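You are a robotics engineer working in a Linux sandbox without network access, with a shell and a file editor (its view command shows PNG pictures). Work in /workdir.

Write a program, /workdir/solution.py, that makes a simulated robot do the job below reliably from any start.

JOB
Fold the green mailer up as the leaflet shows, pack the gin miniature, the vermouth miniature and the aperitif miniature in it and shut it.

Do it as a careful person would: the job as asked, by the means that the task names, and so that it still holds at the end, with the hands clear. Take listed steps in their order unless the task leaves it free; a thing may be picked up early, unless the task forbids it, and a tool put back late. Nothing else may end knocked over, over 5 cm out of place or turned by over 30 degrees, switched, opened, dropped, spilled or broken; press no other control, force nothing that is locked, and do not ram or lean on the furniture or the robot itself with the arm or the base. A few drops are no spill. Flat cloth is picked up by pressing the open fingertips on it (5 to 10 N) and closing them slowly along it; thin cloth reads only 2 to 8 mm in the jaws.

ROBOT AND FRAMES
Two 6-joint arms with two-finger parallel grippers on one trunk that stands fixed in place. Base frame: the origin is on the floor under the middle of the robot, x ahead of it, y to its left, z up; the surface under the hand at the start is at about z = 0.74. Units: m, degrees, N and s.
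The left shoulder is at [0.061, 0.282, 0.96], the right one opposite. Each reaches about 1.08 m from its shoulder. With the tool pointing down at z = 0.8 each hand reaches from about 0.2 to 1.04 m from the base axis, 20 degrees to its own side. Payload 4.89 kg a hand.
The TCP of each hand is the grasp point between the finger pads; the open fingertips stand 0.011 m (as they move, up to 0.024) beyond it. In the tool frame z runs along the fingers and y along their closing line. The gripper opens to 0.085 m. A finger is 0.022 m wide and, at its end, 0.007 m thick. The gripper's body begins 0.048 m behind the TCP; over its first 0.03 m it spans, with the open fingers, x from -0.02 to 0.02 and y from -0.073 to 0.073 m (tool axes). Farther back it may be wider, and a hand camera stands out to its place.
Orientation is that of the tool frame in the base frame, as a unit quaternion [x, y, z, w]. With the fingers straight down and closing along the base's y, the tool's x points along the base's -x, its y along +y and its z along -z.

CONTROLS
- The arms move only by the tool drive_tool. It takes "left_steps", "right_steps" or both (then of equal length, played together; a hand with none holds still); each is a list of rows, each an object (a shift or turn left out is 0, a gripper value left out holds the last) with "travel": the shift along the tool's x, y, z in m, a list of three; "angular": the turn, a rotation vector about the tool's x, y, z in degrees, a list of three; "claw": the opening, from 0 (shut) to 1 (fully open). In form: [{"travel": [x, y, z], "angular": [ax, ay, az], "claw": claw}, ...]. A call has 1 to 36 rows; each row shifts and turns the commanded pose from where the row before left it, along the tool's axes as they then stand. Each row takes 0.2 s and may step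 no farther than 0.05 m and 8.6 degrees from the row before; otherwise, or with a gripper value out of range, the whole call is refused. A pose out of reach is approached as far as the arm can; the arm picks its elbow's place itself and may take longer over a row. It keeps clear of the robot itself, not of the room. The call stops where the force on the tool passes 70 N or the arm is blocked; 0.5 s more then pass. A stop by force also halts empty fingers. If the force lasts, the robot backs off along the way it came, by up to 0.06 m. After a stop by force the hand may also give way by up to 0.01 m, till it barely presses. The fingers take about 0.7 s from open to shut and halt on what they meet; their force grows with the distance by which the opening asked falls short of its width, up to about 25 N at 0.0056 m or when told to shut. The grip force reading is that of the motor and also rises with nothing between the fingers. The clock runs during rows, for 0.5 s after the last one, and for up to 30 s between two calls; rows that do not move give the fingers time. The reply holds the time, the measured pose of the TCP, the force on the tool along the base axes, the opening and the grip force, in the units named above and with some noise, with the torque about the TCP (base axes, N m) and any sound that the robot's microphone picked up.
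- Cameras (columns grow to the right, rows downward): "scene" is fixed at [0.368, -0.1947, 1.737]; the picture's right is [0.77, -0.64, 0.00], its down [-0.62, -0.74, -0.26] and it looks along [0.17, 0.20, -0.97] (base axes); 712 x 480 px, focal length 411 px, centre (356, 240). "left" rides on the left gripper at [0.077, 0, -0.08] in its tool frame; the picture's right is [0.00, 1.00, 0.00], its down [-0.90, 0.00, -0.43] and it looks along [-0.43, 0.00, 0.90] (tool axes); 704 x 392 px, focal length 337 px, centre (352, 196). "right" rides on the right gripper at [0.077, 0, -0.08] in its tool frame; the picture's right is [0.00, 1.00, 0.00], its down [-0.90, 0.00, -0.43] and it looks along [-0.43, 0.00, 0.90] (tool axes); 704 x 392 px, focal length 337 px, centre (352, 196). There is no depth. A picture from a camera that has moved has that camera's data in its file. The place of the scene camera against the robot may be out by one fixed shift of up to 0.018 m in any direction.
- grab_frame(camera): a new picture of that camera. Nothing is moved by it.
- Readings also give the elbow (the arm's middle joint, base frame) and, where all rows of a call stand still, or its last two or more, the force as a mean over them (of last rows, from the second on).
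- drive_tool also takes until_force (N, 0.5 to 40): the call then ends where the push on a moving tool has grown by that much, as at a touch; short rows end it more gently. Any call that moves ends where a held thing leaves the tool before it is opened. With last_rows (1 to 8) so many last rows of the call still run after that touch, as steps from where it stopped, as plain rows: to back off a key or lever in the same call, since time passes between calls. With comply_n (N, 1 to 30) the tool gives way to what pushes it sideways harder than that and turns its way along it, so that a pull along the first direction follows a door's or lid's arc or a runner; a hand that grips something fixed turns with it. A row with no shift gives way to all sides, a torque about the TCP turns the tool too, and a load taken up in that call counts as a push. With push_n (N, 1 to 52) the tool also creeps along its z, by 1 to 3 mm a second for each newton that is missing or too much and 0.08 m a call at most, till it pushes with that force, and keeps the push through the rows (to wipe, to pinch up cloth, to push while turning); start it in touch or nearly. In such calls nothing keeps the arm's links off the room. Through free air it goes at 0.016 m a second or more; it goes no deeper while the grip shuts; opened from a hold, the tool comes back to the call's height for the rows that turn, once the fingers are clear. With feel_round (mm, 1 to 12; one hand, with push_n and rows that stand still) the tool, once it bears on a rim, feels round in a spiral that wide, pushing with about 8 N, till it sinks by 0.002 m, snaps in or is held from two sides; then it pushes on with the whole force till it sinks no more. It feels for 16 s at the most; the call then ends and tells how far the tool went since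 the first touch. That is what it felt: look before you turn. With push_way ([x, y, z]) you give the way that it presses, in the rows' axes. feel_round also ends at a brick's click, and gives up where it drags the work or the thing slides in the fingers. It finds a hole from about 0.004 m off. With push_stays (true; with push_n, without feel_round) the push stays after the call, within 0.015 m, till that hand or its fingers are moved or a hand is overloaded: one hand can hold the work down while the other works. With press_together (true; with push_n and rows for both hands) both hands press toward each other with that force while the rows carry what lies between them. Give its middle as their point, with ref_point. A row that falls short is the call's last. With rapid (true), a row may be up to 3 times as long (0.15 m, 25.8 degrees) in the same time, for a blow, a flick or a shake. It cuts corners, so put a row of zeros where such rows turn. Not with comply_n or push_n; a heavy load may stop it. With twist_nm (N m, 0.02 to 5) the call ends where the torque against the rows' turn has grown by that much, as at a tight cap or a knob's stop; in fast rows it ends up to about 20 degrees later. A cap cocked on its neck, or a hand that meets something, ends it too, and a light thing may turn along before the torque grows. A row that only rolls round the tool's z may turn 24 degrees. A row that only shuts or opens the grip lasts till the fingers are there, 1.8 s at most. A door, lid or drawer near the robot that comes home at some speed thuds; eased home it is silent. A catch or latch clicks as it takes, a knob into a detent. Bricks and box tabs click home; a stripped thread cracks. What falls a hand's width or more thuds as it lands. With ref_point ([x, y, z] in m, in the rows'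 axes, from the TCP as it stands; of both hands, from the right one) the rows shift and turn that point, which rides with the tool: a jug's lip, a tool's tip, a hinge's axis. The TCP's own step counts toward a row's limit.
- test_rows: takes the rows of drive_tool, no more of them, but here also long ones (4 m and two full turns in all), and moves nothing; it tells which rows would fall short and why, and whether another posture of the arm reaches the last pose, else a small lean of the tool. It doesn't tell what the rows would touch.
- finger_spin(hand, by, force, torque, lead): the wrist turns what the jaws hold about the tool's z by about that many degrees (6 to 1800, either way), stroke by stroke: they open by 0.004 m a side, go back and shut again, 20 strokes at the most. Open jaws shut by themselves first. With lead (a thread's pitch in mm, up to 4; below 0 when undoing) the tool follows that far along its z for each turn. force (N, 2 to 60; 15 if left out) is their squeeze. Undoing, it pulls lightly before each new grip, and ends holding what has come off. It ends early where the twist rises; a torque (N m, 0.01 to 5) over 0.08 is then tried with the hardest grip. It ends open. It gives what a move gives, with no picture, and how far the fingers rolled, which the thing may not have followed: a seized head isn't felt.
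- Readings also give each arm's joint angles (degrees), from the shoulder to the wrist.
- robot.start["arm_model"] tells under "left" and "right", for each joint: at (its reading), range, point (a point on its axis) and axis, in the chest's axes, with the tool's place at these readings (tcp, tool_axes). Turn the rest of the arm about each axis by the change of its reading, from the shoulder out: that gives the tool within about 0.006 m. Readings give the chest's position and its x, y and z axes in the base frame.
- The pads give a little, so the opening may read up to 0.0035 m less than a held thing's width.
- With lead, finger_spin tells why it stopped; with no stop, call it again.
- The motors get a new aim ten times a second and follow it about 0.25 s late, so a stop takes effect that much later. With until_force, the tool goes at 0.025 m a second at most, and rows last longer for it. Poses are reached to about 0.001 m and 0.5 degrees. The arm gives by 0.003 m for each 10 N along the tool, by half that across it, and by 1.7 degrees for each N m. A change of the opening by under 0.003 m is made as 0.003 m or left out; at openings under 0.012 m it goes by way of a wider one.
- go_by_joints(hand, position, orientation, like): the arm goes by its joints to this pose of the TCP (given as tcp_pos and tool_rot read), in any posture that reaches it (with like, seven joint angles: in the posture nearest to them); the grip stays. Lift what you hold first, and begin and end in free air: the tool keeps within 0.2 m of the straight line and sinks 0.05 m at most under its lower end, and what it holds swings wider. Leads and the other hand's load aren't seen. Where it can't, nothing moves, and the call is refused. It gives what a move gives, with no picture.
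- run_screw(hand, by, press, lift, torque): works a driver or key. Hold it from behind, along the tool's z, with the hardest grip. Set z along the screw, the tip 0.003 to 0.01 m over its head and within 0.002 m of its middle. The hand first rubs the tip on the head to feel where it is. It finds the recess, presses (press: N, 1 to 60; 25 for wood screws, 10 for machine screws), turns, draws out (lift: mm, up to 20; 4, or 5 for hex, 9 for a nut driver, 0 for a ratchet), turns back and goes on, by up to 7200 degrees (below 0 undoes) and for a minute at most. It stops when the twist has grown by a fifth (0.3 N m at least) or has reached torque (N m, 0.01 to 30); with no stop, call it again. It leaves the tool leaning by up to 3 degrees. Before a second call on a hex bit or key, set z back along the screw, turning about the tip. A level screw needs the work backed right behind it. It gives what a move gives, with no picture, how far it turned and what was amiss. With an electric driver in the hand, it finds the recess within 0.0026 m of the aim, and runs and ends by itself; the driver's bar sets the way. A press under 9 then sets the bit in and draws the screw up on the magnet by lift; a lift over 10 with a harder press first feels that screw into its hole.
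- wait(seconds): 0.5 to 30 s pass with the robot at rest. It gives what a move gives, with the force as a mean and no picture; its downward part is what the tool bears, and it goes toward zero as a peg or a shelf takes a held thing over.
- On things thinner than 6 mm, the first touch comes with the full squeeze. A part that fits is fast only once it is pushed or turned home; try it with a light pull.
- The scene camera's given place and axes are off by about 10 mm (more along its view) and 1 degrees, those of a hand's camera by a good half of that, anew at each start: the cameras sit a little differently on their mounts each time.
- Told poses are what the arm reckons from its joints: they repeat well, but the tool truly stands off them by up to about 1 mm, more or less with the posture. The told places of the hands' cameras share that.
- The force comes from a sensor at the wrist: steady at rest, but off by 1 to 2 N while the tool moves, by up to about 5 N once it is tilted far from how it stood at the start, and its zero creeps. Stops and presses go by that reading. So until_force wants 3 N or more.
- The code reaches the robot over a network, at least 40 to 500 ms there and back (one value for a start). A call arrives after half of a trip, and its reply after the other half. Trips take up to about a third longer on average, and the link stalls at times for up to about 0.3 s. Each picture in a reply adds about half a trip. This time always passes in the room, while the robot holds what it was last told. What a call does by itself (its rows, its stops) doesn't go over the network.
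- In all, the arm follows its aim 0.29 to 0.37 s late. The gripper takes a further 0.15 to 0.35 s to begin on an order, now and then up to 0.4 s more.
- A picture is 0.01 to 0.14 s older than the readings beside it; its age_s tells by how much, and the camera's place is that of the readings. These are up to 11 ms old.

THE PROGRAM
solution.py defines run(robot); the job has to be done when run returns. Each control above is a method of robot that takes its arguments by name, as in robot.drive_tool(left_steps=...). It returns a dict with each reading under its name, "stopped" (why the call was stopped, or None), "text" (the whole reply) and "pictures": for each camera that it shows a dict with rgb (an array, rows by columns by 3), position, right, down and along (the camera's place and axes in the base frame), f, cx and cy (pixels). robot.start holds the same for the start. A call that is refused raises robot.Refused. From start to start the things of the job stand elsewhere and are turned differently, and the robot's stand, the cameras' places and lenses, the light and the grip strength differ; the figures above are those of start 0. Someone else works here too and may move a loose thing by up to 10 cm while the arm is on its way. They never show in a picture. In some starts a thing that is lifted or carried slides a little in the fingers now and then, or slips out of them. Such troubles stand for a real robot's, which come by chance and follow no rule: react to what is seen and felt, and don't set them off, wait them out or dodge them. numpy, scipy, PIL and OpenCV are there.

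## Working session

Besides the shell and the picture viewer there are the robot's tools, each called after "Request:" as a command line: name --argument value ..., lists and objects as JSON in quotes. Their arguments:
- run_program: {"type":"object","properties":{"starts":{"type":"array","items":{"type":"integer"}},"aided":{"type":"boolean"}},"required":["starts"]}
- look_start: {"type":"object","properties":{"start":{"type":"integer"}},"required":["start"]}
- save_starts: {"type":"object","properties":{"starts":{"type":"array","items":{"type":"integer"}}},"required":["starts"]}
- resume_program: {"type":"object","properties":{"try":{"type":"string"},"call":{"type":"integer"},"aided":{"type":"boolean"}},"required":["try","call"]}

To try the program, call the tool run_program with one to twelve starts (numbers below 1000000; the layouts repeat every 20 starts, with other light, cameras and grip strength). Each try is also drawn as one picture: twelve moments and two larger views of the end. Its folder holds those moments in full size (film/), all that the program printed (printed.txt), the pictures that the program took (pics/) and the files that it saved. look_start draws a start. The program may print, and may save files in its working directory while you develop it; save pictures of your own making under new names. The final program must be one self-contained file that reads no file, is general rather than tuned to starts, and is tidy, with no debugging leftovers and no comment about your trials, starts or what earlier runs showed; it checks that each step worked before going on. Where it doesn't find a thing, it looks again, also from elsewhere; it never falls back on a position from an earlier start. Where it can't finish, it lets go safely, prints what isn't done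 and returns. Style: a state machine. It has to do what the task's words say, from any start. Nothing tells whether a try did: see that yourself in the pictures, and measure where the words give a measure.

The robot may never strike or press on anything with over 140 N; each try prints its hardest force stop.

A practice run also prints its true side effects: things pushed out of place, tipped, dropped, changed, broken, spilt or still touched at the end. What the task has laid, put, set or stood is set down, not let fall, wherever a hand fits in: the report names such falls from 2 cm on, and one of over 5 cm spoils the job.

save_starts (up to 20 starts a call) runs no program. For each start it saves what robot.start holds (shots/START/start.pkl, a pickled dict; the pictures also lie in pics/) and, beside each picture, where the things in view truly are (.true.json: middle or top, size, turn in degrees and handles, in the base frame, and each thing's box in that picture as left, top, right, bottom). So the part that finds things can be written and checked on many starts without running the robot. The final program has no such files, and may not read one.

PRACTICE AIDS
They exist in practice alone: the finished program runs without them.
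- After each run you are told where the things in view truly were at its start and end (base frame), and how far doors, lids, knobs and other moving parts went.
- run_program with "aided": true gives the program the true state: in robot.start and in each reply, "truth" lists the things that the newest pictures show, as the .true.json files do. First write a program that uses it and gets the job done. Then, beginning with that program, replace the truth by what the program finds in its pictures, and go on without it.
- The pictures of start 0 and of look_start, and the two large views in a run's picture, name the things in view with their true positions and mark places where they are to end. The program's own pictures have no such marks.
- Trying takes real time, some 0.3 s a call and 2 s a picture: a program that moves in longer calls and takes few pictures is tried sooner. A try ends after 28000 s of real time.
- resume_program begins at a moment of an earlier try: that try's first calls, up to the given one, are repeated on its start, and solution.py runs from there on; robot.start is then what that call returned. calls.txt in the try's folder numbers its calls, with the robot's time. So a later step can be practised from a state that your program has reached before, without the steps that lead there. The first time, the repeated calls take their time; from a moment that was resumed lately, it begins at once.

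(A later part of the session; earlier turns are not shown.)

```bash
cd /workdir && cat src/h_carry.py src/i_job.py src/j_run.py
```

```text
# ---------------------------------------------------------------- moving things about

Grip = namedtuple("Grip", "turn y lean x")  # against the miniature's frame; x is where it is lowered in
GRIPS = {"gin": Grip(180, 12, -20, 22), "vermouth": Grip(180, 12, -20, -22), "aperitif": Grip(0, -34, 0, 0)}
WIDE, TIGHT, LOOSE = 78.0, 34.0, 50.0  # openings round a miniature


class Packer(Folder):
    """The hands' moves that slide the blank and carry the miniatures."""

    def __init__(self, robot):
        super().__init__(robot)
        self.bottles = {}  # the frames of the miniatures on the table
        self.source = None  # where the miniature in the hand was taken

    def cage(self, frames, sense, front):
        """Ways for two fingertips in opposite notches of the blank, which take it along these frames."""
        def seated(frame, x, y, yaw):
            inside = frame.to_base([x, y, 0])[0] - front
            return frame.way(x, y, np.interp(inside, [-40, -25, 4, 14], [-6, 0.3, 0.3, -0.1]), yaw)

        seats = notches(sense)
        line = np.subtract(*frames[0].to_base(seats))
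        if not -100 <= sense * wrap(bearing(line) - SQUARE) < 80:
            seats, line = seats[::-1], -line
        spare = min(85 - sense * wrap(bearing(line) - SQUARE), 120)
        frames = [frame for frame in frames if abs(frame.yaw - frames[0].yaw) <= spare]
        paths = {}
        for side, (x, y, _) in zip(SIDES, seats):
            for yaw in -90 * np.sign(x) * np.array([1, -1]):
                paths[side] = [seated(frame, x, y, yaw) for frame in frames]
                if all(abs(self.arms.roll(side, way)) < 160 for way in paths[side]):
                    break
        return paths

    def push_blank(self, frames, sense, front):
        paths = self.cage(frames, sense, front)
        frame = frames[0]
        beside = {}
        for side, path in paths.items():
            away = np.sign(frame.to_local(path[0].tip)) * [5, 5, 0]
            beside[side] = path[0]._replace(tip=path[0].tip + frame.axes @ away)
        self.arms.move({side: [raised(way, 100), raised(way, 70)] for side, way in beside.items()}, settle=1)
        self.confirm()
        self.arms.move({side: [raised(way, 10)] for side, way in beside.items()})
        self.arms.move({side: [way, paths[side][0]] for side, way in beside.items()}, step=5)
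        self.note('caged')
        self.arms.move(paths, step=9, settle=2)
        self.note('pushed')
        self.arms.move({side: [raised(path[-1], 80)] for side, path in paths.items()})

    def grip_frame(self, name, frame, pose):
        """The frame in which the hand takes a miniature, turned a little if the wrist can't roll so far."""
        frame = frame.shifted(yaw=GRIPS[name].turn)
        roll = self.arms.roll(self.side, frame.way(*pose))
        return frame.shifted(yaw=np.clip(roll, -170, 170) - roll)

    def pick(self, name, y, lean, height):
        """Come down over a miniature, look at it closely, grip it and lift it to this height."""
        for hover in ((max(height + 20, 100), 55), (55,), (55,)):
            expected = self.bottles[name]
            grip = self.grip_frame(name, expected, (0, y, 55, 0, 0, lean))
            self.go([(0, y, z, 0, 0, lean, WIDE) for z in hover], frame=grip, settle=2)
            frame = find_bottles(self.eyes.look(HAND[self.side])).get(name)
            if frame is None:
                del self.bottles[name]
                raise Setback(f"the {name} miniature is not under the hand")
            self.bottles[name], off = frame, np.linalg.norm(frame.xy - expected.xy)
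            if off > 30:
                raise Setback(f"the {name} miniature is not where it was")
            if off < 12 and abs(wrap(frame.yaw - expected.yaw)) < 10:
                break
        grip = self.grip_frame(name, frame, (0, y, 55, 0, 0, lean))
        self.go([(0, y, 35, 0, 0, lean, WIDE)], frame=grip, step=20)
        if self.go([(0, y, 8, 0, 0, lean, WIDE)], frame=grip, step=8, touch=10):
            raise Setback(f"the fingers met something beside the {name} miniature")
        self.go([(0, y, 8, 0, 0, lean, TIGHT)], frame=grip, settle=3)
        self.arms.laden = True
        self.source = (grip, 0, y, lean, 0)
        self.go([(0, y, height, 0, 0, lean, TIGHT)], frame=grip, step=25, settle=2)
        self.note('picked ' + name)
        if abs(self.arms.gap(self.side) - 43) > 5:
            raise Setback(f"the {name} miniature is not in the hand")

    def set_down(self, frame, x, y, lean, floor, highest=22):
        """Lower the miniature in the hand till it touches, and open the fingers a little."""
        self.note('carried')
        for step, z, force in ((6, 20, 6), (3, 6.5, 4), (3, 6.5, 7)):
            self.go([(x, y, floor + z, 0, 0, lean, TIGHT)], frame=frame, step=step, touch=force)
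            height = frame.to_local(self.arms.measured(self.side).tip)[2] - floor
            if height < 12:
                break
            if height > 40:
                raise Setback("the miniature met something on its way down")
        self.note('down')
        if height > highest:
            raise Setback("the miniature did not reach the ground")
        self.arms.laden = False
        self.go([(x, y, floor + height + 1, 0, 0, lean, LOOSE)], frame=frame, settle=3)

    def let_go(self):
        """Lay a miniature that is still in the hand back where it was taken, and withdraw the hands."""
        if self.arms.laden and abs(self.arms.gap(self.side) - 43) < 5:
            frame, x, y, lean, _ = self.source
            way = self.arms.aim[self.side]
            height = 95 if np.linalg.norm(way.tip[:2] - frame.xy) > 60 else way.tip[2] - TABLE
            self.arms.move({self.side: [raised(way, TABLE + height - way.tip[2])]}, step=15)
            if abs(self.mailer.frame.to_local(way.tip)[0]) < 150:
                self.go([(150, -50, height, 0, 0, lean, TIGHT), (290, 0, height, 0, 0, lean, TIGHT)], step=35)
            self.go([(x, y, height, 0, 0, lean, TIGHT)], frame=frame, step=35)
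            self.set_down(*self.source)
        self.arms.laden = False
        super().let_go()

    def park(self, name, place, height):
        """Lay a miniature at this place, turned as its packing grip wants it."""
        y = 12 if GRIPS[name].turn else -12
        self.pick(name, y, 0, height)
        frame = Frame(*place, SQUARE)
        self.go([(0, y, height, 0, 0, 0, TIGHT)], frame=frame, step=35)
        self.set_down(frame, 0, y, 0, 0)
        self.bottles[name] = frame.shifted(yaw=GRIPS[name].turn)
        self.go([(0, y, 10, 0, 0, 0, 60), (0, y, 130, 0, 0, 0, 60)], frame=frame, step=30)

    def stow(self, name, crowded):
        """Lay a miniature in the mailer, on another if that is crowded; the first two are then pushed aside."""
        _, y, lean, x = GRIPS[name]
        self.pick(name, y, lean, 95)
        x, y = x * self.side, y + (3 if x else 5)
        self.go([(290, 0, 95, 0, 0, lean, TIGHT)], step=35)
        self.go([(150, -50, 95, 0, 0, lean, TIGHT), (x, y - 15, 95, 0, 0, lean, TIGHT), (x, y, 85, 0, 0, lean, TIGHT)], step=35)
        self.set_down(self.mailer.frame, x, y, lean, 3, 36 if crowded else 22)
        del self.bottles[name]
        if crowded:
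            self.go([(x, y, 80, 0, 0, lean, LOOSE)], step=20)
        elif x:
            way = np.sign(x)

            def pushing(depth, tilt, back=0):
                tip = [way * depth, y, 13] + hand_axes(0, -way * tilt, lean) @ [0, -25 * way, -back]
                return (*tip, 0, -way * tilt, lean, LOOSE)

            self.go([pushing(-3, 10), pushing(5, 20), pushing(18, 28), pushing(30, 30)], step=6, settle=2)
            self.go([pushing(26, 30), pushing(26, 30, 30), (0, 0, 80, 0, 0, lean, LOOSE)], step=20)
        self.go([(0, y - 10 * abs(np.sign(x)), 115, 0, 0, lean, LOOSE)], step=20, settle=1)
        self.note('stowed')
        self.go([(150, -60, 140, 0, 10, -10)])


# ---------------------------------------------------------------- the job

STAGES = {"place": "laying the blank square", "walls": "raising the front and back walls",
          "upright": "standing the walls upright", "ears": "folding the ears in", "square": "squaring the walls",
          "sides": "rolling the sides in", "pack": "packing the miniatures", "wings": "folding the wings in",
          "lid": "shutting the lid"}
VANTAGES = ((250, 0, 215, 90, 28, 0, FULL_GAP), (230, -70, 240, 55, 22, -10, FULL_GAP),
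            (380, -40, 330, 90, 12, 0, FULL_GAP), (330, 40, 300, 150, 0, 0, FULL_GAP), (330, -80, 330, 10, 0, 0, FULL_GAP))
EARS = [(ear, side) for side in SIDES for ear in ("back ear", "front ear")]


def side_angles(side, *angles):
    return {(name, side): angle for name, angle in zip(("outer", "top", "inner"), angles)}


class Job(Packer):
    """The state machine: each state is a method that names the next one.

    A stage that finds its work undone makes one move and goes to "look", which leads back to it by way of "clear".
    """

    def __init__(self, robot):
        super().__init__(robot)
        self.stage = "place"
        self.room = self.goal = None
        self.outcomes = [{}]  # the angles that the last move may have left
        self.vantage = 0
        self.locked = set()  # the sides whose tabs are home
        self.packed = {}  # the frames of the miniatures in the mailer
        self.attempts = Counter()

    def step(self, state):
        if state in STAGES:
            self.stage = state
        try:
            return getattr(self, state)()
        except (Setback, self.arms.robot.Refused) as setback:
            print(f"Setback while {STAGES[self.stage]}: {setback}")
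            return "recover"

    def attempt(self, task, limit, *outcomes):
        """Count a go at this task and note what may come of it; gives the number of earlier goes."""
        self.attempts[task] += 1
        if self.attempts[task] > limit:
            raise Defeat(f"could not {task}")
        self.outcomes = [*outcomes, {}]
        return self.attempts[task] - 1

    def recover(self):
        self.attempt("get over its setbacks", 40, *self.outcomes[:-1])
        self.let_go()
        return "look" if self.room else "survey"

    def survey(self):
        """Find the flat blank, the cameras' errors, the miniatures and a place to work."""
        earlier = self.attempt("find the flat mailer", 3)
        self.both(Frame(620, 0, SQUARE), VANTAGES[2 + earlier])
        shots, flat = [self.eyes.look()], Mailer(Frame(600, 0, 0))
        frames = [self.eyes.search(shots[0][:1], flat, range(-180, 180, 4)).frame]
        x, y = np.clip(frames[0].shifted(0, MIDDLE).xy, [420, -200], [720, 200])
        for frame, pose in ((Frame(max(x, 540), y, SQUARE), (200, -190, 300, 15, 20, -10)),
                            (Frame(x, y, SQUARE), (190, 0, 220, 120, 10))):
            self.both(frame, pose)
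            shots.append(self.eyes.look())
            frames.append(self.eyes.search(shots[-1], flat, frames[0].yaw + np.arange(-12, 13, 4)).frame)
        self.mailer, share = self.eyes.calibrate(shots, frames)
        if share < 0.8:
            self.eyes = Eyes(self.arms.robot)
            return "survey"
        self.bottles = find_bottles(sum(shots, []))
        self.room = Room([views[0] for views in shots], self.mailer, self.bottles)
        self.goal = self.room.workplace()
        return "clear"

    def look(self):
        """See what the last move has left of the mailer, and where the miniatures are."""
        x, y = self.mailer.frame.xy
        self.both(Frame(np.clip(x, 470, 720), np.clip(y, -150, 150), SQUARE), VANTAGES[self.vantage])
        views = self.eyes.look()
        if not self.locate(views):
            return self.look_elsewhere("make out the mailer")
        if self.stage not in ("wings", "lid"):
            self.count_bottles(views)
        return "clear"

    def look_elsewhere(self, task):
        self.attempt(task, 2 * len(VANTAGES), *self.outcomes[:-1])
        self.vantage = (self.vantage + 1) % len(VANTAGES)
        return "look"

    def locate(self, views):
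        swing = 180 if self.stage == "place" else 32
        yaws = self.mailer.frame.yaw + np.arange(-swing, swing + 1, 4)
        mailer, share = self.eyes.recognise(views, self.mailer, self.outcomes, yaws)
        if share > 0.7:
            self.mailer, self.outcomes = mailer, [{}]
        return share > 0.7

    def count_bottles(self, views):
        """Sort the miniatures into those in the mailer and those on the table."""
        def outside(frame):
            return np.any(abs(self.mailer.frame.to_local(frame.origin)[:2]) > [95, 60]) or len(self.locked) < 2

        self.bottles = find_bottles(views, self.bottles)
        self.bottles = {name: frame for name, frame in self.bottles.items() if outside(frame)}
        if len(self.locked) == 2:
            finder = BottleFinder(views[0], boxed=True)
            for name in BOTTLES:
                find = finder.inside(self.mailer.frame, name)
                if find.name == name and find.score > (0.6 if name in self.bottles else 0.3):
                    self.packed[name] = find.frame
                if name in self.packed:
                    self.bottles.pop(name, None)

    def handy(self, name, frame):
        """Whether the packing grip has room: the camera leans neither over the mailer nor far back."""
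        grip = frame.shifted(yaw=GRIPS[name].turn)
        x, y, _ = self.goal.to_local(grip.to_base([0, -130, 0]))
        return abs(x) > 200 and y < 260 and 390 < np.linalg.norm(frame.xy - [60, -420 * np.sign(x)]) < 880

    def clear(self):
        """Move a miniature that lies in the way, or where it could not be taken for packing."""
        for name in BOTTLES:
            if name not in self.bottles and name not in self.packed:
                return self.look_elsewhere(f"find the {name} miniature")
        self.vantage = 0
        if self.stage == "place":
            route = self.room.route(self.mailer.frame, self.goal)
            swept = paint([part for frame in route for part in placed(frame, OUTLINES.values())])
            keep_out = cv2.dilate(swept, np.ones((7, 7))) | paint(placed(self.goal, WORK_ZONE))
            in_use = keep_out
        else:
            keep_out = paint(placed(self.mailer.frame, WORK_ZONE))
            in_use = cv2.erode(keep_out, np.ones((13, 13)))
        for name, frame in self.bottles.items():
            if (footprint(frame, 0) & in_use).any() or not self.handy(name, frame):
                others = [other for key, other in self.bottles.items() if key != name]
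                own = 1 if frame.xy[1] < self.goal.xy[1] else -1
                for self.side in (own, -own):
                    place = self.room.parking(self.side, frame.xy, keep_out, others)
                    if place:
                        self.attempt(f"move the {name} miniature out of the way", 8)
                        self.stand_by(-self.side)
                        self.park(name, place, 45)
                        return "look"
        return self.stage

    def place(self):
        x, y, _ = self.goal.to_local(self.mailer.frame.origin)
        need = wrap(self.goal.yaw - self.mailer.frame.yaw)
        if abs(x) < 18 and -8 < y < 9 and abs(need) < 4:
            return "walls"
        self.attempt("lay the blank square", 14)
        sense = 1 if need > 0 else -1
        route = self.room.route(self.mailer.frame, self.goal.shifted(0, -np.clip(y, -5, 3), 1.5 * sense))
        if self.room.margin(route[0], sense) < min(20, self.room.margin(route[0], -sense)):
            route, sense = [frame for frame in route if frame.yaw == route[0].yaw], -sense
        self.push_blank(route, sense, self.room.front)
        return "look"

    def walls(self):
        if min(self.mailer["front"], self.mailer["back"]) > 25:
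            self.mailer = self.mailer.folded({"floor": None})
            return "upright"
        tilted = self.mailer["floor"] > 7
        earlier = self.attempt("raise the front and back walls", 12, {"floor": 0, "front": 45, "back": 38},
                               {"floor": 12, "back": 12}, {"floor": 12, "front": 45, "back": 12})
        self.side = SIDES[earlier // 2 % 2]
        self.hold_back()
        if not tilted:
            self.lift_front((8, 9, 7)[earlier % 3])
        self.raise_front()
        self.raise_back()
        return "look"

    def upright(self):
        low = [wall for wall in ("back", "front") if self.mailer[wall] < 81]
        if not low:
            return "ears"
        earlier = self.attempt("stand the walls upright", 5, {"front": 87, "back": 87, **dict.fromkeys(EARS, -12)})
        self.side = 1
        self.hold_side()
        if "back" in low:
            self.crease_back(153 + 2 * earlier)
        if "front" in low:
            self.crease_front(154 + 2 * earlier)
        self.leave_side()
        return "look"

    def ears(self):
        for self.side in SIDES:
            open_ears = [ear for ear in EARS if ear[1] == self.side and self.mailer[ear] < 65]
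            if open_ears:
                self.attempt(f"fold the {HAND[self.side]} ears in", 4, {"front": 80, "back": 80, **dict.fromkeys(open_ears, 85)})
                self.hold_floor()
                for ear, _ in open_ears:
                    self.crease_ear(1 if ear == "back ear" else -1)
                self.leave_floor()
                return "look"
        return "square"

    def square(self):
        earlier = self.attempts["square the walls"]
        if min(self.mailer["front"], self.mailer["back"]) > 86 - 2 * earlier:
            return "sides"
        self.attempt("square the walls", 5, {"front": 88, "back": 88})
        self.side = 1
        self.hold_floor()
        self.square_back()
        self.square_front()
        self.leave_floor()
        return "look"

    def side_is_home(self):
        """Whether the outer wall stands, with the inner one behind it and both tabs heard to take."""
        outer, top, inner = (self.mailer[crease] for crease in side_angles(self.side, 0, 0, 0))
        clicked = self.arms.heard.count("click") >= 2 or self.attempts[f"roll the {HAND[self.side]} side in"] > 1
        return abs(outer - 90) < 6 and top + inner > 140 and clicked

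    def sides(self):
        for self.side in SIDES:
            if self.side_is_home():
                self.locked.add(self.side)
            if self.side in self.locked:
                ears = {ear: 90 for ear in EARS if ear[1] == self.side}
                self.mailer = self.mailer.folded({**side_angles(self.side, 90, 90, 90), **ears})
                continue
            outer, top, inner = np.cumsum([self.mailer[crease] for crease in side_angles(self.side, 0, 0, 0)])
            if 65 * sind(outer) + 6.6 * sind(top) + 63 * sind(inner) < 15 and outer < 30:
                earlier = self.attempt(f"lift the {HAND[self.side]} side", 12, side_angles(self.side, 1, 17, 2))
                self.hold_floor()
                self.lift_side((6.5, 7.5, 5.5)[earlier % 3])
            else:
                self.attempt(f"roll the {HAND[self.side]} side in", 4,
                             side_angles(self.side, 90, 90, 90), side_angles(self.side, 45, 45, 60))
                self.hold_floor()
                self.roll_side()
                self.press_side()
            self.leave_floor()
            return "look"
        return "pack"

    def crowded(self):
        """Whether a miniature in the mailer lies elsewhere than it was meant to."""
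        places = {name: self.mailer.frame.to_local(frame.origin) for name, frame in self.packed.items()}
        return any(abs(x - 51 * np.sign(GRIPS[name].x)) > 9 or abs(y) > 14 for name, (x, y, _) in places.items())

    def pack(self):
        for name in BOTTLES:
            if name not in self.packed:
                self.attempt(f"pack the {name} miniature", 6)
                self.side = 1 if self.bottles[name].xy[1] < self.goal.xy[1] else -1
                self.go([(290, -20, 170, 0, 10)], [(-290, -20, 200, -45, -15)])
                self.stow(name, self.crowded())
                return "look"
        return "wings"

    def wings(self):
        for self.side in SIDES:
            if self.mailer["wing", self.side] < 86 - 4 * self.attempts[f"fold the {HAND[self.side]} wing in"]:
                self.attempt(f"fold the {HAND[self.side]} wing in", 4, {("wing", self.side): 90})
                self.crease_wing()
                return "look"
        return "lid"

    def lid(self):
        if self.mailer["lid"] > 86 and self.mailer["tuck"] > 70:
            return "done"
        self.attempt("shut the lid", 4, {"lid": 91, "tuck": 88}, {"lid": 72, "tuck": 100}, {"lid": 50, "tuck": 45},
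                     {"lid": 20, "tuck": 0})
        self.side = 1
        if self.mailer["lid"] > 62 and self.mailer["tuck"] > 70:
            self.go([(150, 0, 170, 90, 22), lid_pose(45), lid_pose(30)], step=25)
            self.press_lid()
        else:
            self.shut_lid()
        return "look"


def run(robot):
    job, state = Job(robot), "survey"
    try:
        while state != "done":
            state = job.step(state)
    except Defeat as defeat:
        job.let_go()
        undone = list(STAGES.values())[list(STAGES).index(job.stage):]
        print(f"Gave up: {defeat}.  Not done: {', '.join(undone)}.")
    else:
        print("The mailer is folded, packed and shut.")
```

```bash
cd /workdir && cat src/c_eyes.py src/d_bottles.py src/e_room.py
```

```text
# ---------------------------------------------------------------- pictures

class View:
    """One picture, with its pixels sorted by colour against that of the table's wood."""

    def __init__(self, camera, picture, wood):
        self.camera = camera
        self.told_axes = np.array([picture[key] for key in ("right", "down", "along")], float)
        self.told_eye = 1000 * np.array(picture["position"], float)
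        self.focal, self.centre = picture["f"], np.array([picture["cx"], picture["cy"]]) - 0.5
        self.correct(np.zeros(6))
        self.rgb = cv2.GaussianBlur(np.float32(picture["rgb"]), (0, 0), 0.7)
        red, green, blue = np.moveaxis(np.log(self.rgb + 4), 2, 0)
        if camera not in wood:
            woody = (green - red < -0.1) & (green - blue > 0.2) & (self.rgb[..., 0] > 60)
            wood[camera] = [np.median(tone[woody]) for tone in (green - red, green - blue, self.rgb[..., 1])]
        self.greener = green - red - wood[camera][0]
        self.yellower = green - blue - wood[camera][1]
        self.wood_light = wood[camera][2]
        self.card = (self.greener > 0.36) & (self.yellower > -0.27) & (self.rgb[..., 1] > 12)
        self.table = (abs(self.greener) < 0.13) & (abs(self.yellower) < 0.18) & (self.rgb[..., 0] > 25)
        self.shade = green

    def correct(self, error):
        """Allow for the camera's mounting error: a shift and a turn in its own axes."""
        self.eye = self.told_eye + error[:3] @ self.told_axes
        self.axes = turn(*error[3:]) @ self.told_axes

    def project(self, points):
        local = (points - self.eye) @ self.axes.T
        return self.focal * local[..., :2] / np.maximum(local[..., 2:], 20) + self.centre

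    @staticmethod
    def sample(image, pixels, outside=0.0):
        """The image's values at an array (rows, columns, 2) of pixel places."""
        pixels = np.float32(np.clip(pixels, -1e4, 1e4))
        return cv2.remap(np.float32(image), pixels, None, cv2.INTER_LINEAR, borderValue=outside)

    def silhouette(self, mailer):
        """The picture that this mailer would give, with a number from 1 up for each panel."""
        mask = np.zeros(self.card.shape, np.uint8)
        floor, *faces = (mailer.on_face(name, outline, self.eye) for name, outline in OUTLINES.items())
        faces.sort(key=lambda face: -np.linalg.norm(face.mean(axis=0) - self.eye))
        for number, face in enumerate([floor, *faces], 1):
            cv2.fillPoly(mask, [np.int32(np.round(8 * np.clip(self.project(face), -3000, 3000)))], number, shift=3)
        return mask

    def cover(self, mailer):
        """The areas (mm2) inside this mailer's outline that show evenly lit panels, and that show the table."""
        mask = self.silhouette(mailer)
        x, y, width, height = cv2.boundingRect(mask)
        mask, card, table, shade = (image[y:y + height, x:x + width] for image in (mask, self.card, self.table, self.shade))
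        inside = mask > 0
        panel, shade = mask[inside & card], shade[inside & card]
        typical = np.bincount(panel, shade) / np.maximum(np.bincount(panel), 1)
        even = np.sum(1 / (1 + 3 * (shade - typical[panel]) ** 2))
        scale = np.linalg.norm(self.eye - mailer.frame.origin) / self.focal
        return np.array([even, np.count_nonzero(inside & table)]) * scale ** 2

    def edges(self, mailer, reach):
        """Where the card's outline is seen against the table, within reach (pixels) of this mailer's.

        Gives {panel: (points of the blank, normals in the picture, pixels found)}.
        """
        mask = self.silhouette(mailer)
        offsets = np.arange(-reach - 3, reach + 3.1, 0.5)
        found = {}
        for name, rim in RIMS.items():
            pixel, along, outside = np.moveaxis(self.project(mailer.on_face(name, rim, self.eye)), 1, 0)
            normal = (along - pixel)[:, ::-1] * [1, -1]
            length = np.linalg.norm(normal, axis=1, keepdims=True) + 1e-9
            width = np.sum(normal / length * (outside - pixel), axis=1, keepdims=True)
            normal *= np.sign(width) / length
            free = self.sample(mask, pixel[:, None] + normal[:, None] * [[2.5], [5]], 1.0).max(axis=1) == 0
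            keep = np.flatnonzero(free & (abs(width[:, 0]) > 0.15 * length[:, 0]))
            if not len(keep):
                continue
            line = pixel[keep, None] + normal[keep, None] * offsets[:, None]
            colour = self.sample(self.rgb, line)
            tone, card, table = colour[..., 1] - colour[..., 0], *(self.sample(m, line) for m in (self.card, self.table))
            slope = tone[:, 4:-8] - tone[:, 8:-4]
            valid = (card[:, 1:-11] > 0.5) & (np.maximum(table[:, 10:-2], table[:, 12:]) > 0.5)
            best = np.argmax(np.where(valid, slope, 0) / (1 + (offsets[6:-6] / reach) ** 2), axis=1)
            rows = np.flatnonzero(valid[np.arange(len(keep)), best])
            near = best[rows, None] + np.arange(3, 9)
            drop = np.maximum(tone[rows[:, None], near] - tone[rows[:, None], near + 1], 0) + 1e-6
            offset = np.sum(drop * (offsets[near] + 0.25), axis=1) / drop.sum(axis=1)
            keep = keep[rows]
            found[name] = (rim[keep, 0], normal[keep], pixel[keep] + normal[keep] * offset[:, None])
        return found

    def misfit(self, mailer, edges):
        parts = [np.sum((self.project(mailer.on_face(name, points, self.eye)) - pixels) * normals, axis=1)
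                 for name, (points, normals, pixels) in edges.items()]
        return np.concatenate(parts + [np.zeros(0)])


def agreement(views, mailer):
    return np.subtract(*sum(view.cover(mailer) for view in views))


def fit_outlines(arrange, start, spread, reaches):
    """The parameters near start that lay the model on the outlines seen, and the share that fits.

    arrange(parameters) gives the pairs of view and mailer; spread is each parameter's uncertainty.
    """
    start, spread = np.array(start, float), np.array(spread, float)
    guess, error = start.copy(), np.zeros(0)
    for reach in reaches:
        edges = [view.edges(mailer, reach) for view, mailer in arrange(guess)]

        def misfit(parameters):
            return np.concatenate([view.misfit(mailer, marks)
                                   for (view, mailer), marks in zip(arrange(parameters), edges)])

        before = misfit(guess)
        slopes = np.array([misfit(guess + 0.01 * unit) - before for unit in np.eye(len(guess))]).T / 0.01
        step = np.zeros(len(guess))
        for scale in reach / np.array([1.5, 3, 4, 5, 5]):
            weight = 0.3 / (1 + ((before + slopes @ step) / scale) ** 2) ** 2
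            step = -np.linalg.solve((slopes.T * weight) @ slopes + np.diag(spread ** -2),
                                    (slopes.T * weight) @ before + (guess - start) / spread ** 2)
        guess, error = guess + step, before + slopes @ step
    return guess, np.sum(abs(error) < 1.5) / max(len(error), 80)


CELL = 4.0
GRID = np.stack(np.meshgrid(np.arange(100, 1200, CELL), np.arange(-700, 750, CELL), indexing="ij"), axis=-1)


def from_above(view, image, height=0.0):
    """An image of the view, laid on the grid at this height over the table."""
    points = np.dstack([GRID, np.full(GRID.shape[:2], TABLE + height)])
    return view.sample(image, view.project(points))


def paint(polygons, corner=GRID[0, 0], shape=GRID.shape[:2]):
    """A map of the grid, or of a part that starts at corner, that is 1 inside these polygons."""
    mask = np.zeros(shape, np.uint8)
    for polygon in polygons:
        cells = (np.asarray(polygon)[:, :2] - corner) / CELL
        cv2.fillPoly(mask, [np.int32(np.round(8 * cells[:, ::-1]))], 1, shift=3)
    return mask


def stamp(polygons):
    """A small map of polygons that are given round the origin."""
    return paint(polygons, np.array([-85, -85]) * CELL, (171, 171))


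def under(scores, pattern):
    """For each cell of the grid, the sum of scores under a stamp whose origin lies there."""
    return cv2.filter2D(np.float32(scores), -1, np.float32(pattern), borderType=cv2.BORDER_CONSTANT)


def peak(scores):
    """The highest of the grid's scores and its place."""
    cell = np.unravel_index(np.argmax(scores), scores.shape)
    return (scores[cell], *GRID[cell])


class Eyes:
    """Takes pictures and finds the mailer in them."""

    def __init__(self, robot):
        self.robot = robot
        self.wood = {}
        self.errors = {camera: np.zeros(6) for camera in ("scene", "left", "right")}

    def look(self, *cameras):
        views = []
        for camera in cameras or self.errors:
            view = View(camera, self.robot.grab_frame(camera=camera)["pictures"][camera], self.wood)
            view.correct(self.errors[camera])
            views.append(view)
        return views

    @staticmethod
    def search(views, mailer, yaws):
        """The best coarse place on the whole table for a mailer folded like this one."""
        scores = np.clip(sum(from_above(view, np.float32(view.card) - view.table) for view in views), -1, 1)
        eye, best = views[0].eye, (-np.inf,)
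        for yaw in yaws:
            trial = Mailer(Frame(*mailer.frame.xy, yaw), mailer.angles)
            faces = [trial.on_face(name, outline, eye) for name, outline in OUTLINES.items()]
            shadows = [eye + (face - eye) * (eye[2] - TABLE) / (eye[2] - face[:, 2:]) for face in faces]
            best = max(best, (*peak(under(scores, stamp([part - trial.frame.origin for part in shadows]))), yaw))
        return Mailer(Frame(*best[1:]), mailer.angles)

    def calibrate(self, shots, frames):
        """Find the cameras' mounting errors from sets of views of the flat blank, lying near frames."""
        def arrange(parameters):
            for views, place in zip(shots, parameters[18:].reshape(-1, 3)):
                mailer = Mailer(Frame(*place))
                for view in views:
                    view.correct(parameters[:18].reshape(3, 6)[list(self.errors).index(view.camera)])
                    yield view, mailer

        start = [*np.concatenate(list(self.errors.values())), *np.ravel([[*f.xy, f.yaw] for f in frames])]
        spread = [14] * 3 + [1] * 3 + ([5] * 3 + [0.6] * 3) * 2 + [50, 50, 10] * len(shots)
        fitted, share = fit_outlines(arrange, start, spread, (20, 20, 14, 10, 6, 4, 3, 3))
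        self.errors = dict(zip(self.errors, fitted[:18].reshape(3, 6)))
        return [mailer for _, mailer in arrange(fitted)][-1], share

    @staticmethod
    def refine(views, mailer, spreads, reaches=(12, 8, 5, 3, 3)):
        """Fit the mailer's place, and the angles named in spreads, to its outline in the views."""
        def build(parameters):
            return Mailer(Frame(*parameters[:3]), {**mailer.angles, **dict(zip(spreads, parameters[3:]))})

        start = [*mailer.frame.xy, mailer.frame.yaw, *(mailer[name] for name in spreads)]
        fitted, share = fit_outlines(lambda parameters: zip(views, [build(parameters)] * len(views)),
                                     start, [30, 30, 10, *spreads.values()], reaches)
        return build(fitted), share

    def recognise(self, views, mailer, outcomes, yaws):
        """The mailer after a move that may have shifted it, and may have left the angles of one of the outcomes."""
        moved = [name for name in PANELS if any(name in outcome for outcome in outcomes)]
        spreads = {**dict.fromkeys(mailer.angles, 2), **dict.fromkeys(moved, 8)}
        trials = [mailer.folded(outcome) for outcome in outcomes]
        trials += [self.search(views[:1], trial, yaws) for trial in trials]
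        trials = [self.refine(views, trial, dict.fromkeys(moved, 8), (16, 12, 8, 5))[0] for trial in trials]
        best = max(trials, key=lambda trial: agreement(views, trial))
        for reach in (120, 30):
            for name in moved:
                angles = [angle for angle in best[name] + np.linspace(-reach, reach, 17) if -40 < angle < 125]
                best = max((best.folded({name: angle}) for angle in angles + [best[name]]),
                           key=lambda trial: agreement(views, trial) - 4 * abs(trial[name] - best[name]))
            best, share = self.refine(views, best, spreads, (8, 5, 3, 3))
        return best, share


# ---------------------------------------------------------------- the miniatures

BOTTLES = ("gin", "vermouth", "aperitif")
Find = namedtuple("Find", "score name frame")


def bottle_parts():
    """Points on a lying miniature, whose neck is its +y, and on the ground round it."""
    x, y = (grid.ravel() for grid in np.meshgrid(np.arange(-45, 46, 2.5), np.arange(-70, 71, 2.5)))
    outside = np.maximum(abs(x) - np.interp(y, [14.5, 28.5], [22, 7]), abs(y) - 48.5)
    label = (abs(x) < 16.5) & (abs(y + 18.5) < 18)
    points = np.c_[x, y, np.interp(y, [14.5, 28.5], [20, 16])]
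    return {"label": points[label], "glass": points[(outside < 0) & ~label & (y < 30)],
            "ends": points[(outside < -1) & (abs(y) > 30)],
            "ring": points[(outside > 4) & (outside < 10)],
            "flanks": points[(outside > 4) & (abs(x) < 23) & (abs(y - 38) < 11)]}


BOTTLE_PARTS = bottle_parts()


def lattice(*axes):
    return np.stack(np.meshgrid(*axes), axis=-1).reshape(-1, len(axes))


class BottleFinder:
    """Looks for miniatures in one view: a white label on coloured glass, with table or card round it.

    With boxed it looks inside the mailer, where nothing brown can be wood.
    """

    def __init__(self, view, boxed=False):
        self.view, self.height = view, 2 * HALF_CARD * boxed
        greener, yellower, light = view.greener, view.yellower, view.rgb[..., 1] / view.wood_light
        ground = view.card if boxed else view.table | view.card
        self.glass = {"gin": (yellower < -0.42) & (greener > 0.2) & ~ground,
                      "vermouth": (abs(greener + 0.42) < 0.26) & (light < 0.6),
                      "aperitif": (greener < -0.68) | ((greener < -0.25) & (light > 0.6) & (yellower < 0))}
        if boxed:
            self.glass["vermouth"] = (greener < 0.25) & (yellower > -0.4) & (light * np.exp(-greener) < 0.9)
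            self.glass["aperitif"] = (greener < -0.2) & ~self.glass["vermouth"]
        label = (abs(greener - 0.2) < 0.2) & (abs(yellower + 0.27) < 0.2) & (light > 0.7) & ~ground
        masks = {"label": label, "glass": np.any(list(self.glass.values()), axis=0),
                 "ends": ~ground, "ring": ground, "flanks": ground}
        self.masks = {part: np.float32(mask) for part, mask in masks.items()}

    def share(self, mask, part, places, sparse=1):
        """For each place (x, y, yaw), the share of this part of a miniature that lies in the mask."""
        cos, sin = cosd(places[:, 2:]), sind(places[:, 2:])
        x, y, z = BOTTLE_PARTS[part][::sparse].T
        points = np.dstack([places[:, :1] + cos * x - sin * y, places[:, 1:2] + sin * x + cos * y,
                            np.broadcast_to(TABLE + self.height + z, (len(places), len(z)))])
        values = self.view.sample(mask, self.view.project(points))
        if part in ("ring", "flanks"):  # the ground shows past the top edge or past the bottom edge
            values = np.maximum(values, self.view.sample(mask, self.view.project(points - [0, 0, 16])))
        return values.mean(axis=1)

    def fit(self, places, masks):
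        """The find near one of these places whose parts lie best in their masks; a perfect fit scores 1."""
        def best_of(trials, sparse):
            shares = np.array([self.share(mask, part, trials, sparse) for part, mask in masks.items()])
            scores = np.prod(shares + 0.25, axis=0) / 1.25 ** len(masks)
            return trials[np.argmax(scores)], scores.max()

        def polished(place):
            for size in (4, 4, 3, 2, 2, 1, 1, 0.5):
                place, score = best_of(place + lattice(*[(-size, 0, size)] * 3) * [1, 1, 1.5], 1)
            return place, score

        first = polished(best_of(places, 7)[0])
        flipped = Frame(*first[0]).shifted(0, -37, 180)
        place, score = max(first, polished(np.array([*flipped.xy, flipped.yaw])), key=lambda fit: fit[1])
        shares = {name: self.share(mask, "glass", place[None])[0] for name, mask in self.glass.items()}
        name = max(shares, key=shares.get)
        return Find(score if shares[name] > 0.12 else 0.0, name, Frame(*place))

    def inside(self, frame, name):
        """The likeliest find of this miniature on the floor of a mailer."""
        places = lattice(range(-63, 64, 7), range(-35, 36, 7), range(0, 360, 15)) * 1.0
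        places[:, :2], places[:, 2] = frame.to_base(places * [1, 1, 0])[:, :2], places[:, 2] + frame.yaw
        masks = {**self.masks, "glass": np.float32(self.glass[name])}
        del masks["ring"]
        return self.fit(places, masks)

    def search(self):
        """The likeliest finds on the whole table."""
        glass, label, ground = (from_above(self.view, self.masks[part], 20) for part in ("glass", "label", "ring"))
        promise = np.sqrt(cv2.GaussianBlur(glass, (0, 0), 5) * (cv2.GaussianBlur(label, (0, 0), 4) + 0.03))
        promise *= cv2.blur(ground, (35, 35)) ** 2
        offsets = np.arange(-24, 25, 8)
        for _ in range(7):
            place = peak(promise)[1:]
            promise[np.linalg.norm(GRID - place, axis=2) < 48] = 0
            yield self.fit(lattice(offsets, offsets, range(0, 360, 15)) + [*place, 0], self.masks)


def find_bottles(views, known=()):
    """{name: frame} of the miniatures in these views; only a clear find overrules a known frame."""
    found = {}
    for find in sorted((find for view in views for find in BottleFinder(view).search()), key=lambda f: -f.score):
        apart = all(np.linalg.norm(find.frame.xy - frame.xy) > 40 for frame in found.values())
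        if find.score > (0.65 if find.name in known else 0.3) and find.name not in found and apart:
            found[find.name] = find.frame
    return {**dict(known), **found}


# ---------------------------------------------------------------- room on the table

MIDDLE = 57.0  # y of the flat blank's middle
WORK_ZONE = [oblong(-300, 300, -45, 45), oblong(-200, 200, -175, 285), oblong(-150, 150, 285, 300)]
SQUARE = -90.0  # the mailer's yaw when its front faces the robot


def placed(frame, polygons):
    return [frame.to_base(np.c_[polygon, np.zeros(len(polygon))]) for polygon in polygons]


def footprint(frame, margin):
    """The map of a miniature with a margin round it."""
    return paint(placed(frame, [oblong(-22 - margin, 22 + margin, -48 - margin, 48 + margin)]))


def notches(sense):
    """The opposite notches in which two fingertips, bearing on the ears' ends, turn the blank in this sense."""
    return np.array([[158.5, 70.8 * sense, 0], [-158.5, -70.8 * sense, 0]])


class Room:
    """The part of the table that is bare but for the things of the job."""

    def __init__(self, views, mailer, bottles):
        self.seen = from_above(views[0], np.ones(views[0].table.shape)) > 0.99
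        lit = [view.card | view.table & (view.rgb[..., 1] > 0.45 * view.wood_light) for view in views]
        bare = np.max([from_above(view, mask) for view, mask in zip(views, lit)], axis=0) > 0.5
        blank = paint(placed(mailer.frame, OUTLINES.values()))
        things = cv2.dilate(blank, np.ones((5, 5))) + sum(footprint(frame, 18) for frame in bottles.values())
        bare = cv2.morphologyEx(cv2.medianBlur(np.uint8(bare | (things > 0)), 3), cv2.MORPH_OPEN, np.ones((7, 7)))
        parts = cv2.connectedComponents(bare, connectivity=4)[1]
        bare = parts == np.median(parts[blank > 0])
        across = bare.any(axis=0) & ~blank.any(axis=0) & (abs(GRID[0, :, 1]) < 450)
        self.front = np.percentile(GRID[np.argmax(bare, axis=0)[across], 0, 0], 30)
        self.bare = bare & (GRID[..., 0] > self.front)

    def workplace(self):
        """A frame square to the robot and within its reach, with room to turn and fold the blank."""
        circle = [248 * ray(angle) + [0, MIDDLE] for angle in range(0, 360, 10)]
        zone = stamp(placed(Frame(0, 0, SQUARE), WORK_ZONE + [circle]))
        x, y = np.moveaxis(GRID, 2, 0)
        blocked = cv2.GaussianBlur(np.float32(self.seen & ~self.bare & (x > self.front + 25)), (0, 0), 2)
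        cost = under(blocked, zone) + abs(x - 550) / 10 + abs(y) / 4
        cost[(x < np.clip(self.front + 148, 455, 640)) | (x > 650) | (abs(y) > 90)] = np.inf
        return Frame(*peak(-cost)[1:], SQUARE)

    def margin(self, frame, sense):
        """How far inside the table's front edge the nearer of two notches lies."""
        return frame.to_base(notches(sense))[:, 0].min() - self.front

    def route(self, start, goal):
        """The frames of a blank that slides to goal and then turns, with its notches over the table."""
        angle, turning = wrap(goal.yaw - start.yaw), []
        for part in np.linspace(0, angle, 2 + int(abs(angle) / 6)):
            frame = Frame(*goal.shifted(0, MIDDLE).xy, start.yaw + part).shifted(0, -MIDDLE)
            short = max(0, 28 - self.margin(frame, 1), 28 - self.margin(frame, -1))
            turning.append(Frame(*(frame.xy + [short, 0]), frame.yaw))
        count = 1 + int(np.linalg.norm(turning[0].xy - start.xy) / 25)
        return [Frame(*xy, start.yaw) for xy in np.linspace(start.xy, turning[0].xy, count, endpoint=False)] + turning

    def parking(self, side, near, keep_out, others):
        """The nearest place with room for a miniature and the fingers of this hand, or None."""
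        clear = np.uint8(self.bare & (sum(footprint(frame, 5) for frame in others) == 0))
        room = cv2.erode(clear, np.ones((31, 29)), borderValue=0) & cv2.erode(np.uint8(keep_out == 0), np.ones((29, 17)))
        reach = np.linalg.norm(GRID - [60, -420 * side], axis=2)
        clearance = CELL * cv2.distanceTransform(room, cv2.DIST_L2, 3)
        cost = np.linalg.norm(GRID - near, axis=2) - 5 * np.minimum(clearance, 25)
        cost[(room == 0) | (reach < 400) | (reach > 870) | (GRID[..., 0] < 380)] = np.inf
        score, *place = peak(-cost)
        return place if np.isfinite(score) else None
```

```bash
cd /workdir && cat src/x_dev.py src/z_debug.py dev/mk dev/LL dev/L dev/mont.py dev/data.py; cat /tmp/e.py; ls runs | tail -20
```

```text
import base64, zlib
class Spy:
    def __init__(s, robot): s.r = robot; s.T = {}; s.pics = {}; s.Refused = robot.Refused; s.start = robot.start; s.n = 0
    def __getattr__(s, name):
        def call(**k):
            r = getattr(s.r, name)(**k); s.T.update(truth_of(r)); s.n += 1
            if name == 'grab_frame': s.pics[k['camera']] = r['pictures'][k['camera']]
            return r
        return call
def freeze(v):
    if isinstance(v, Frame): return ('#F', *v.xy, v.yaw)
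    if isinstance(v, Mailer): return ('#M', freeze(v.frame), v.angles)
    if isinstance(v, Room): return ('#R', v.__dict__)
    if type(v) is dict: return {k: freeze(x) for k, x in v.items()}
    if type(v) is tuple: return tuple(map(freeze, v))
    return v
def thaw(v):
    if type(v) is dict: return {k: thaw(x) for k, x in v.items()}
    if type(v) is tuple and v and isinstance(v[0], str):
        if v[0] == '#F': return Frame(*v[1:])
        if v[0] == '#M': return Mailer(thaw(v[1]), v[2])
        if v[0] == '#R': r = Room.__new__(Room); r.__dict__ = v[1]; return r
    if type(v) is tuple: return tuple(map(thaw, v))
    return v
class Dev(Job):
    def __init__(s, robot):
        s.spy = Spy(robot); super().__init__(s.spy); s.sets = []; s.seen = {}; s.saved = {}; s.state = getattr(s, 'state', 'survey')
        if RESUME:
            d = thaw(pickle.loads(zlib.decompress(base64.b64decode(RESUME)))); s.eyes.errors, s.eyes.wood, n, *aim = d.pop('_'); s.spy.n += n; s.arms.aim.update({k: Way(*w) for a in aim for k, w in a.items()}); s.__dict__.update(d)
    def save(s):
        s.saved[s.spy.n] = zlib.compress(pickle.dumps(freeze({**{k: v for k, v in s.__dict__.items() if k not in ('spy', 'arms', 'eyes', 'sets', 'saved', 'robot', 'views')}, '_': (s.eyes.errors, s.eyes.wood, s.spy.n, {k: tuple(w) for k, w in s.arms.aim.items()})})))
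        pickle.dump(s.saved, open('saved.pkl', 'wb'))
    def changes(s):
        A = true_angles(s.spy.T); D = {n: a for n, a in A.items() if abs(a - s.seen.get(n, 0)) > 1.5}; s.seen.update(D); return angles_text(D)
    def note(s, tag, force=0):
        if not s.mailer: return
        F = s.mailer.frame.mirror(s.side); A = s.arms
        if force or not QUIET: log('  #%d %s' % (s.spy.n, tag), ' | '.join(f"{HAND[k][0]} {f3(F.to_local(A.measured(k).tip))} F {f3(A.force(k) @ F.axes * [s.side, 1, 1])}" + (f" w{A.gap(k):.0f}" if A.gap(k) > 1 else '') for k in (s.side, -s.side)), s.changes(), A.heard if tag in ('pinched', 'pressed') else '')
    def dump(s, tag):
        s.sets.append({'tag': tag, 'n': s.spy.n, 'pics': dict(s.spy.pics), 'truth': dict(s.spy.T), 'errors': dict(s.eyes.errors), 'wood': s.eyes.wood, 'frame': (*s.mailer.frame.xy, s.mailer.frame.yaw), 'angles': s.mailer.angles, 'outcomes': s.outcomes, 'packed': list(s.packed)})
        pickle.dump(s.sets.pop(), open('sets.pkl', 'ab'))
    def shot(s, c, tag=''):
        s.k = getattr(s, 'k', 0) + 1; im = s.spy.grab_frame(camera=c)['pictures'][c]['rgb'][:, :, ::-1].copy()
        cv2.putText(im, f'{s.k} {tag}', (5, 20), 0, 0.6, (0, 255, 255), 2); cv2.imwrite(f's{s.k:02d}.png', im)
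    def inbox(s):
        out = []
        for n in BOTTLES:
            t = s.spy.T.get(n + ' miniature')
            if t:
                p = s.mailer.frame.to_local(1000 * np.array(t['centre']))
                if abs(p[0]) < 120 and abs(p[1]) < 90: out.append('%s %.0f,%.0f,%.0f/%.0f' % (n[0], *p, wrap(t['yaw'] - s.mailer.frame.yaw)))
        return ' '.join(out)
    def confirm(s):
        try: super().confirm()
        except Setback: s.dump('confirm'); raise
    def locate(s, views):
        s.dump(s.stage); before = s.mailer; moved = {n for o in s.outcomes for n in o}
        ok = super().locate(views); m = s.mailer; T = s.spy.T
        line = '#%d %s%s %.0f,%.0f,%.0f ' % (s.spy.n, s.stage, '' if ok else ' POOR', *m.frame.xy, m.frame.yaw) + angles_text({n: a for n, a in m.angles.items() if abs(a - before[n]) > 2.5})
        if 'green mailer' in T:
            F = true_frame(T); d = F.to_local(m.frame.origin); line += ' || err %.1f,%.1f,%.1f ' % (*d[:2], wrap(m.frame.yaw - F.yaw)) + s.changes() + ' ' + (s.inbox() if s.stage == 'pack' else '')
        log(line, s.arms.heard if s.stage == 'sides' else '')
        return ok
    def count_bottles(s, views):
        before = dict(s.bottles), dict(s.packed); super().count_bottles(views)
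        out = ['%s->%.0f,%.0f,%.0f' % (n, *f.xy, f.yaw) for n, f in s.bottles.items() if n not in before[0] or np.linalg.norm(f.xy - before[0][n].xy) > 10]
        out += ['%s in %.0f,%.0f/%.0f' % (n, *s.mailer.frame.to_local(f.origin)[:2], wrap(f.yaw - s.mailer.frame.yaw)) for n, f in s.packed.items() if n not in before[1]]
        if out: log('   ', *out)
def run(robot):
    global print
    print = log
    J = Dev(robot)
    try:
        if 'experiment' in globals(): return experiment(J)
        while J.state != 'done':
            J.save()
            if J.state == 'recover': J.note('at', 1)
            J.state = J.step(J.state)
    except Defeat as e: log('DEFEAT', e); J.let_go()
    except Exception as e: log('CRASH', repr(e), [(f.name, f.lineno) for f in traceback.extract_tb(e.__traceback__)])
    log('END', J.state, 't=%.0f' % J.arms.reply['clock'], dict(J.attempts) if J.state != 'done' else {k: v for k, v in J.attempts.items() if v > 1})


# ======================================================= development only
import pickle, time, traceback
_log = open("log.txt", "w")
def log(*a):
    _log.write(' '.join(map(str, a)) + '\n'); _log.flush()
def f3(v): return ','.join('%.1f' % x for x in v)
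def truth_of(reply):
    return {t['name']: t for t in reply.get('truth', [])}
def true_frame(T, name='green mailer'):
    t = T[name]; return Frame(t['centre'][0] * 1000, t['centre'][1] * 1000, t['yaw'])
TN = {'front wall': 'front', 'back wall': 'back', 'lid': 'lid', 'tuck flap': 'tuck'}
for _s, _n in ((1, 'right '), (-1, 'left ')):
    TN.update({_n + a: (b, _s) for a, b in (('front ear', 'front ear'), ('back ear', 'back ear'), ('lid wing', 'wing'), ('outer wall', 'outer'), ('wall top', 'top'), ('inner wall', 'inner'))})
def short(n): return 'tilt' if n == 'floor' else n[0].upper() if isinstance(n, str) else ('r' if n[1] > 0 else 'l') + ''.join(w[0] for w in n[0].split()).upper()
def true_angles(T): return {TN[n[13:]]: t['now'] for n, t in T.items() if n[13:] in TN and 'now' in t}
def angles_text(A): return ' '.join('%s=%.0f' % (short(n), a) for n, a in sorted(A.items(), key=lambda k: short(k[0])))
#!/usr/bin/env python3
"""dev/mk [-e experiment.py] [-q] [run call]: build solution.py with the debug harness"""
import sys,glob,pickle,base64,ast,os
os.chdir('/workdir'); a=sys.argv[1:]; extra=''; quiet='-q' in a; a=[x for x in a if x!='-q']
if a[:1]==['-e']: extra=open(a[1]).read(); a=a[2:]
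res=base64.b64encode(pickle.load(open(f'runs/{a[0]}/saved.pkl','rb'))[int(a[1])]).decode() if a else ''
s=''.join(open(f).read() for f in sorted(glob.glob('src/[a-i]_*.py'))+['src/z_debug.py'])+f'RESUME={res!r}\nQUIET={quiet}\n'+open('src/x_dev.py').read()+extra
ast.parse(s); open('solution.py','w').write(s)
#!/bin/bash
# compact logs of the last batch
n=$(ls /workdir/runs | tail -1 | cut -c1-3); n=${1:-$n}
for d in /workdir/runs/${n}_*; do echo "== $(basename $d)"; grep -v '^  #' $d/log.txt | cut -c1-${2:-150}; done
#!/bin/bash
cut -c1-200 $(ls -d /workdir/runs/*|tail -1)/log.txt
import sys,glob,cv2,numpy as np,os
d=sys.argv[1] if len(sys.argv)>1 and sys.argv[1]!='-' else sorted(glob.glob('/workdir/runs/*'))[-1]
fs=sorted(glob.glob(d+'/s[0-9]*.png'))
if len(sys.argv)>2: fs=[d+'/s%02d.png'%int(k) for k in sys.argv[2].split(',')]
ims=[]
for f in fs:
    im=cv2.imread(f)
    if im.shape[0]>400: im=im[44:436,4:708]
    ims.append(cv2.resize(im,(704,392)))
nc=2 if len(ims)<=6 else 3
if nc==3: ims=[cv2.resize(i,(528,294),interpolation=cv2.INTER_AREA) for i in ims]
while len(ims)%nc: ims.append(np.zeros_like(ims[0]))
cv2.imwrite('/workdir/v/a.jpg',np.vstack([np.hstack(ims[k:k+nc]) for k in range(0,len(ims),nc)]),[1,90])
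print(d,len(fs))
import sys,pickle,glob,time,os,numpy as np
os.makedirs('/tmp/dry',exist_ok=True); os.chdir('/tmp/dry')
exec(''.join(open(f).read() for f in sorted(glob.glob('/workdir/src/[a-i]_*.py'))+['/workdir/src/z_debug.py']))
np.set_printoptions(precision=1,suppress=True,linewidth=200)
def sets(run):
    f=open(f'/workdir/runs/{run}/sets.pkl','rb'); out=[]
    while True:
        try: out.append(pickle.load(f))
        except EOFError: return out
def views_of(x):
    V=[View(c,x['pics'][c],x['wood']) for c in ('scene','left','right')]
    for v in V: v.correct(x['errors'][v.camera])
    return V
def true_mailer(x): return Mailer(true_frame(x['truth']),true_angles(x['truth']))
def overlay(view,mailer,reach=0,gain=1.5):
    im=np.clip(view.rgb[:,:,::-1]*gain,0,255).astype(np.uint8).copy()
    if mailer:
        for n,o in OUTLINES.items(): cv2.polylines(im,[np.int32(np.round(8*np.clip(view.project(mailer.on_face(n,o,view.eye)),-3000,3000)))],True,(255,255,0),1,cv2.LINE_AA,3)
    if reach:
        for n,(p,nn,px) in view.edges(mailer,reach).items():
            for q in px: cv2.circle(im,(int(round(q[0])),int(round(q[1]))),1,(0,0,255),-1)
    return im
def crop(view,im,mailer,w=260,h=240):
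    c=view.project(mailer.frame.to_base([0,20,60])); return cv2.getRectSubPix(im,(w,h),(float(c[0]),float(c[1])))

def experiment(J):
    J.state = J.step('sides'); J.step(J.state)
065_start1
065_start15
065_start2
065_start3
066_start1
066_start15
066_start2
066_start3
067_start15
068_start15
069_start15
070_start1
070_start3
070_start4
071_start1
072_start13
072_start6
072_start7
073_start8
074_start8
```

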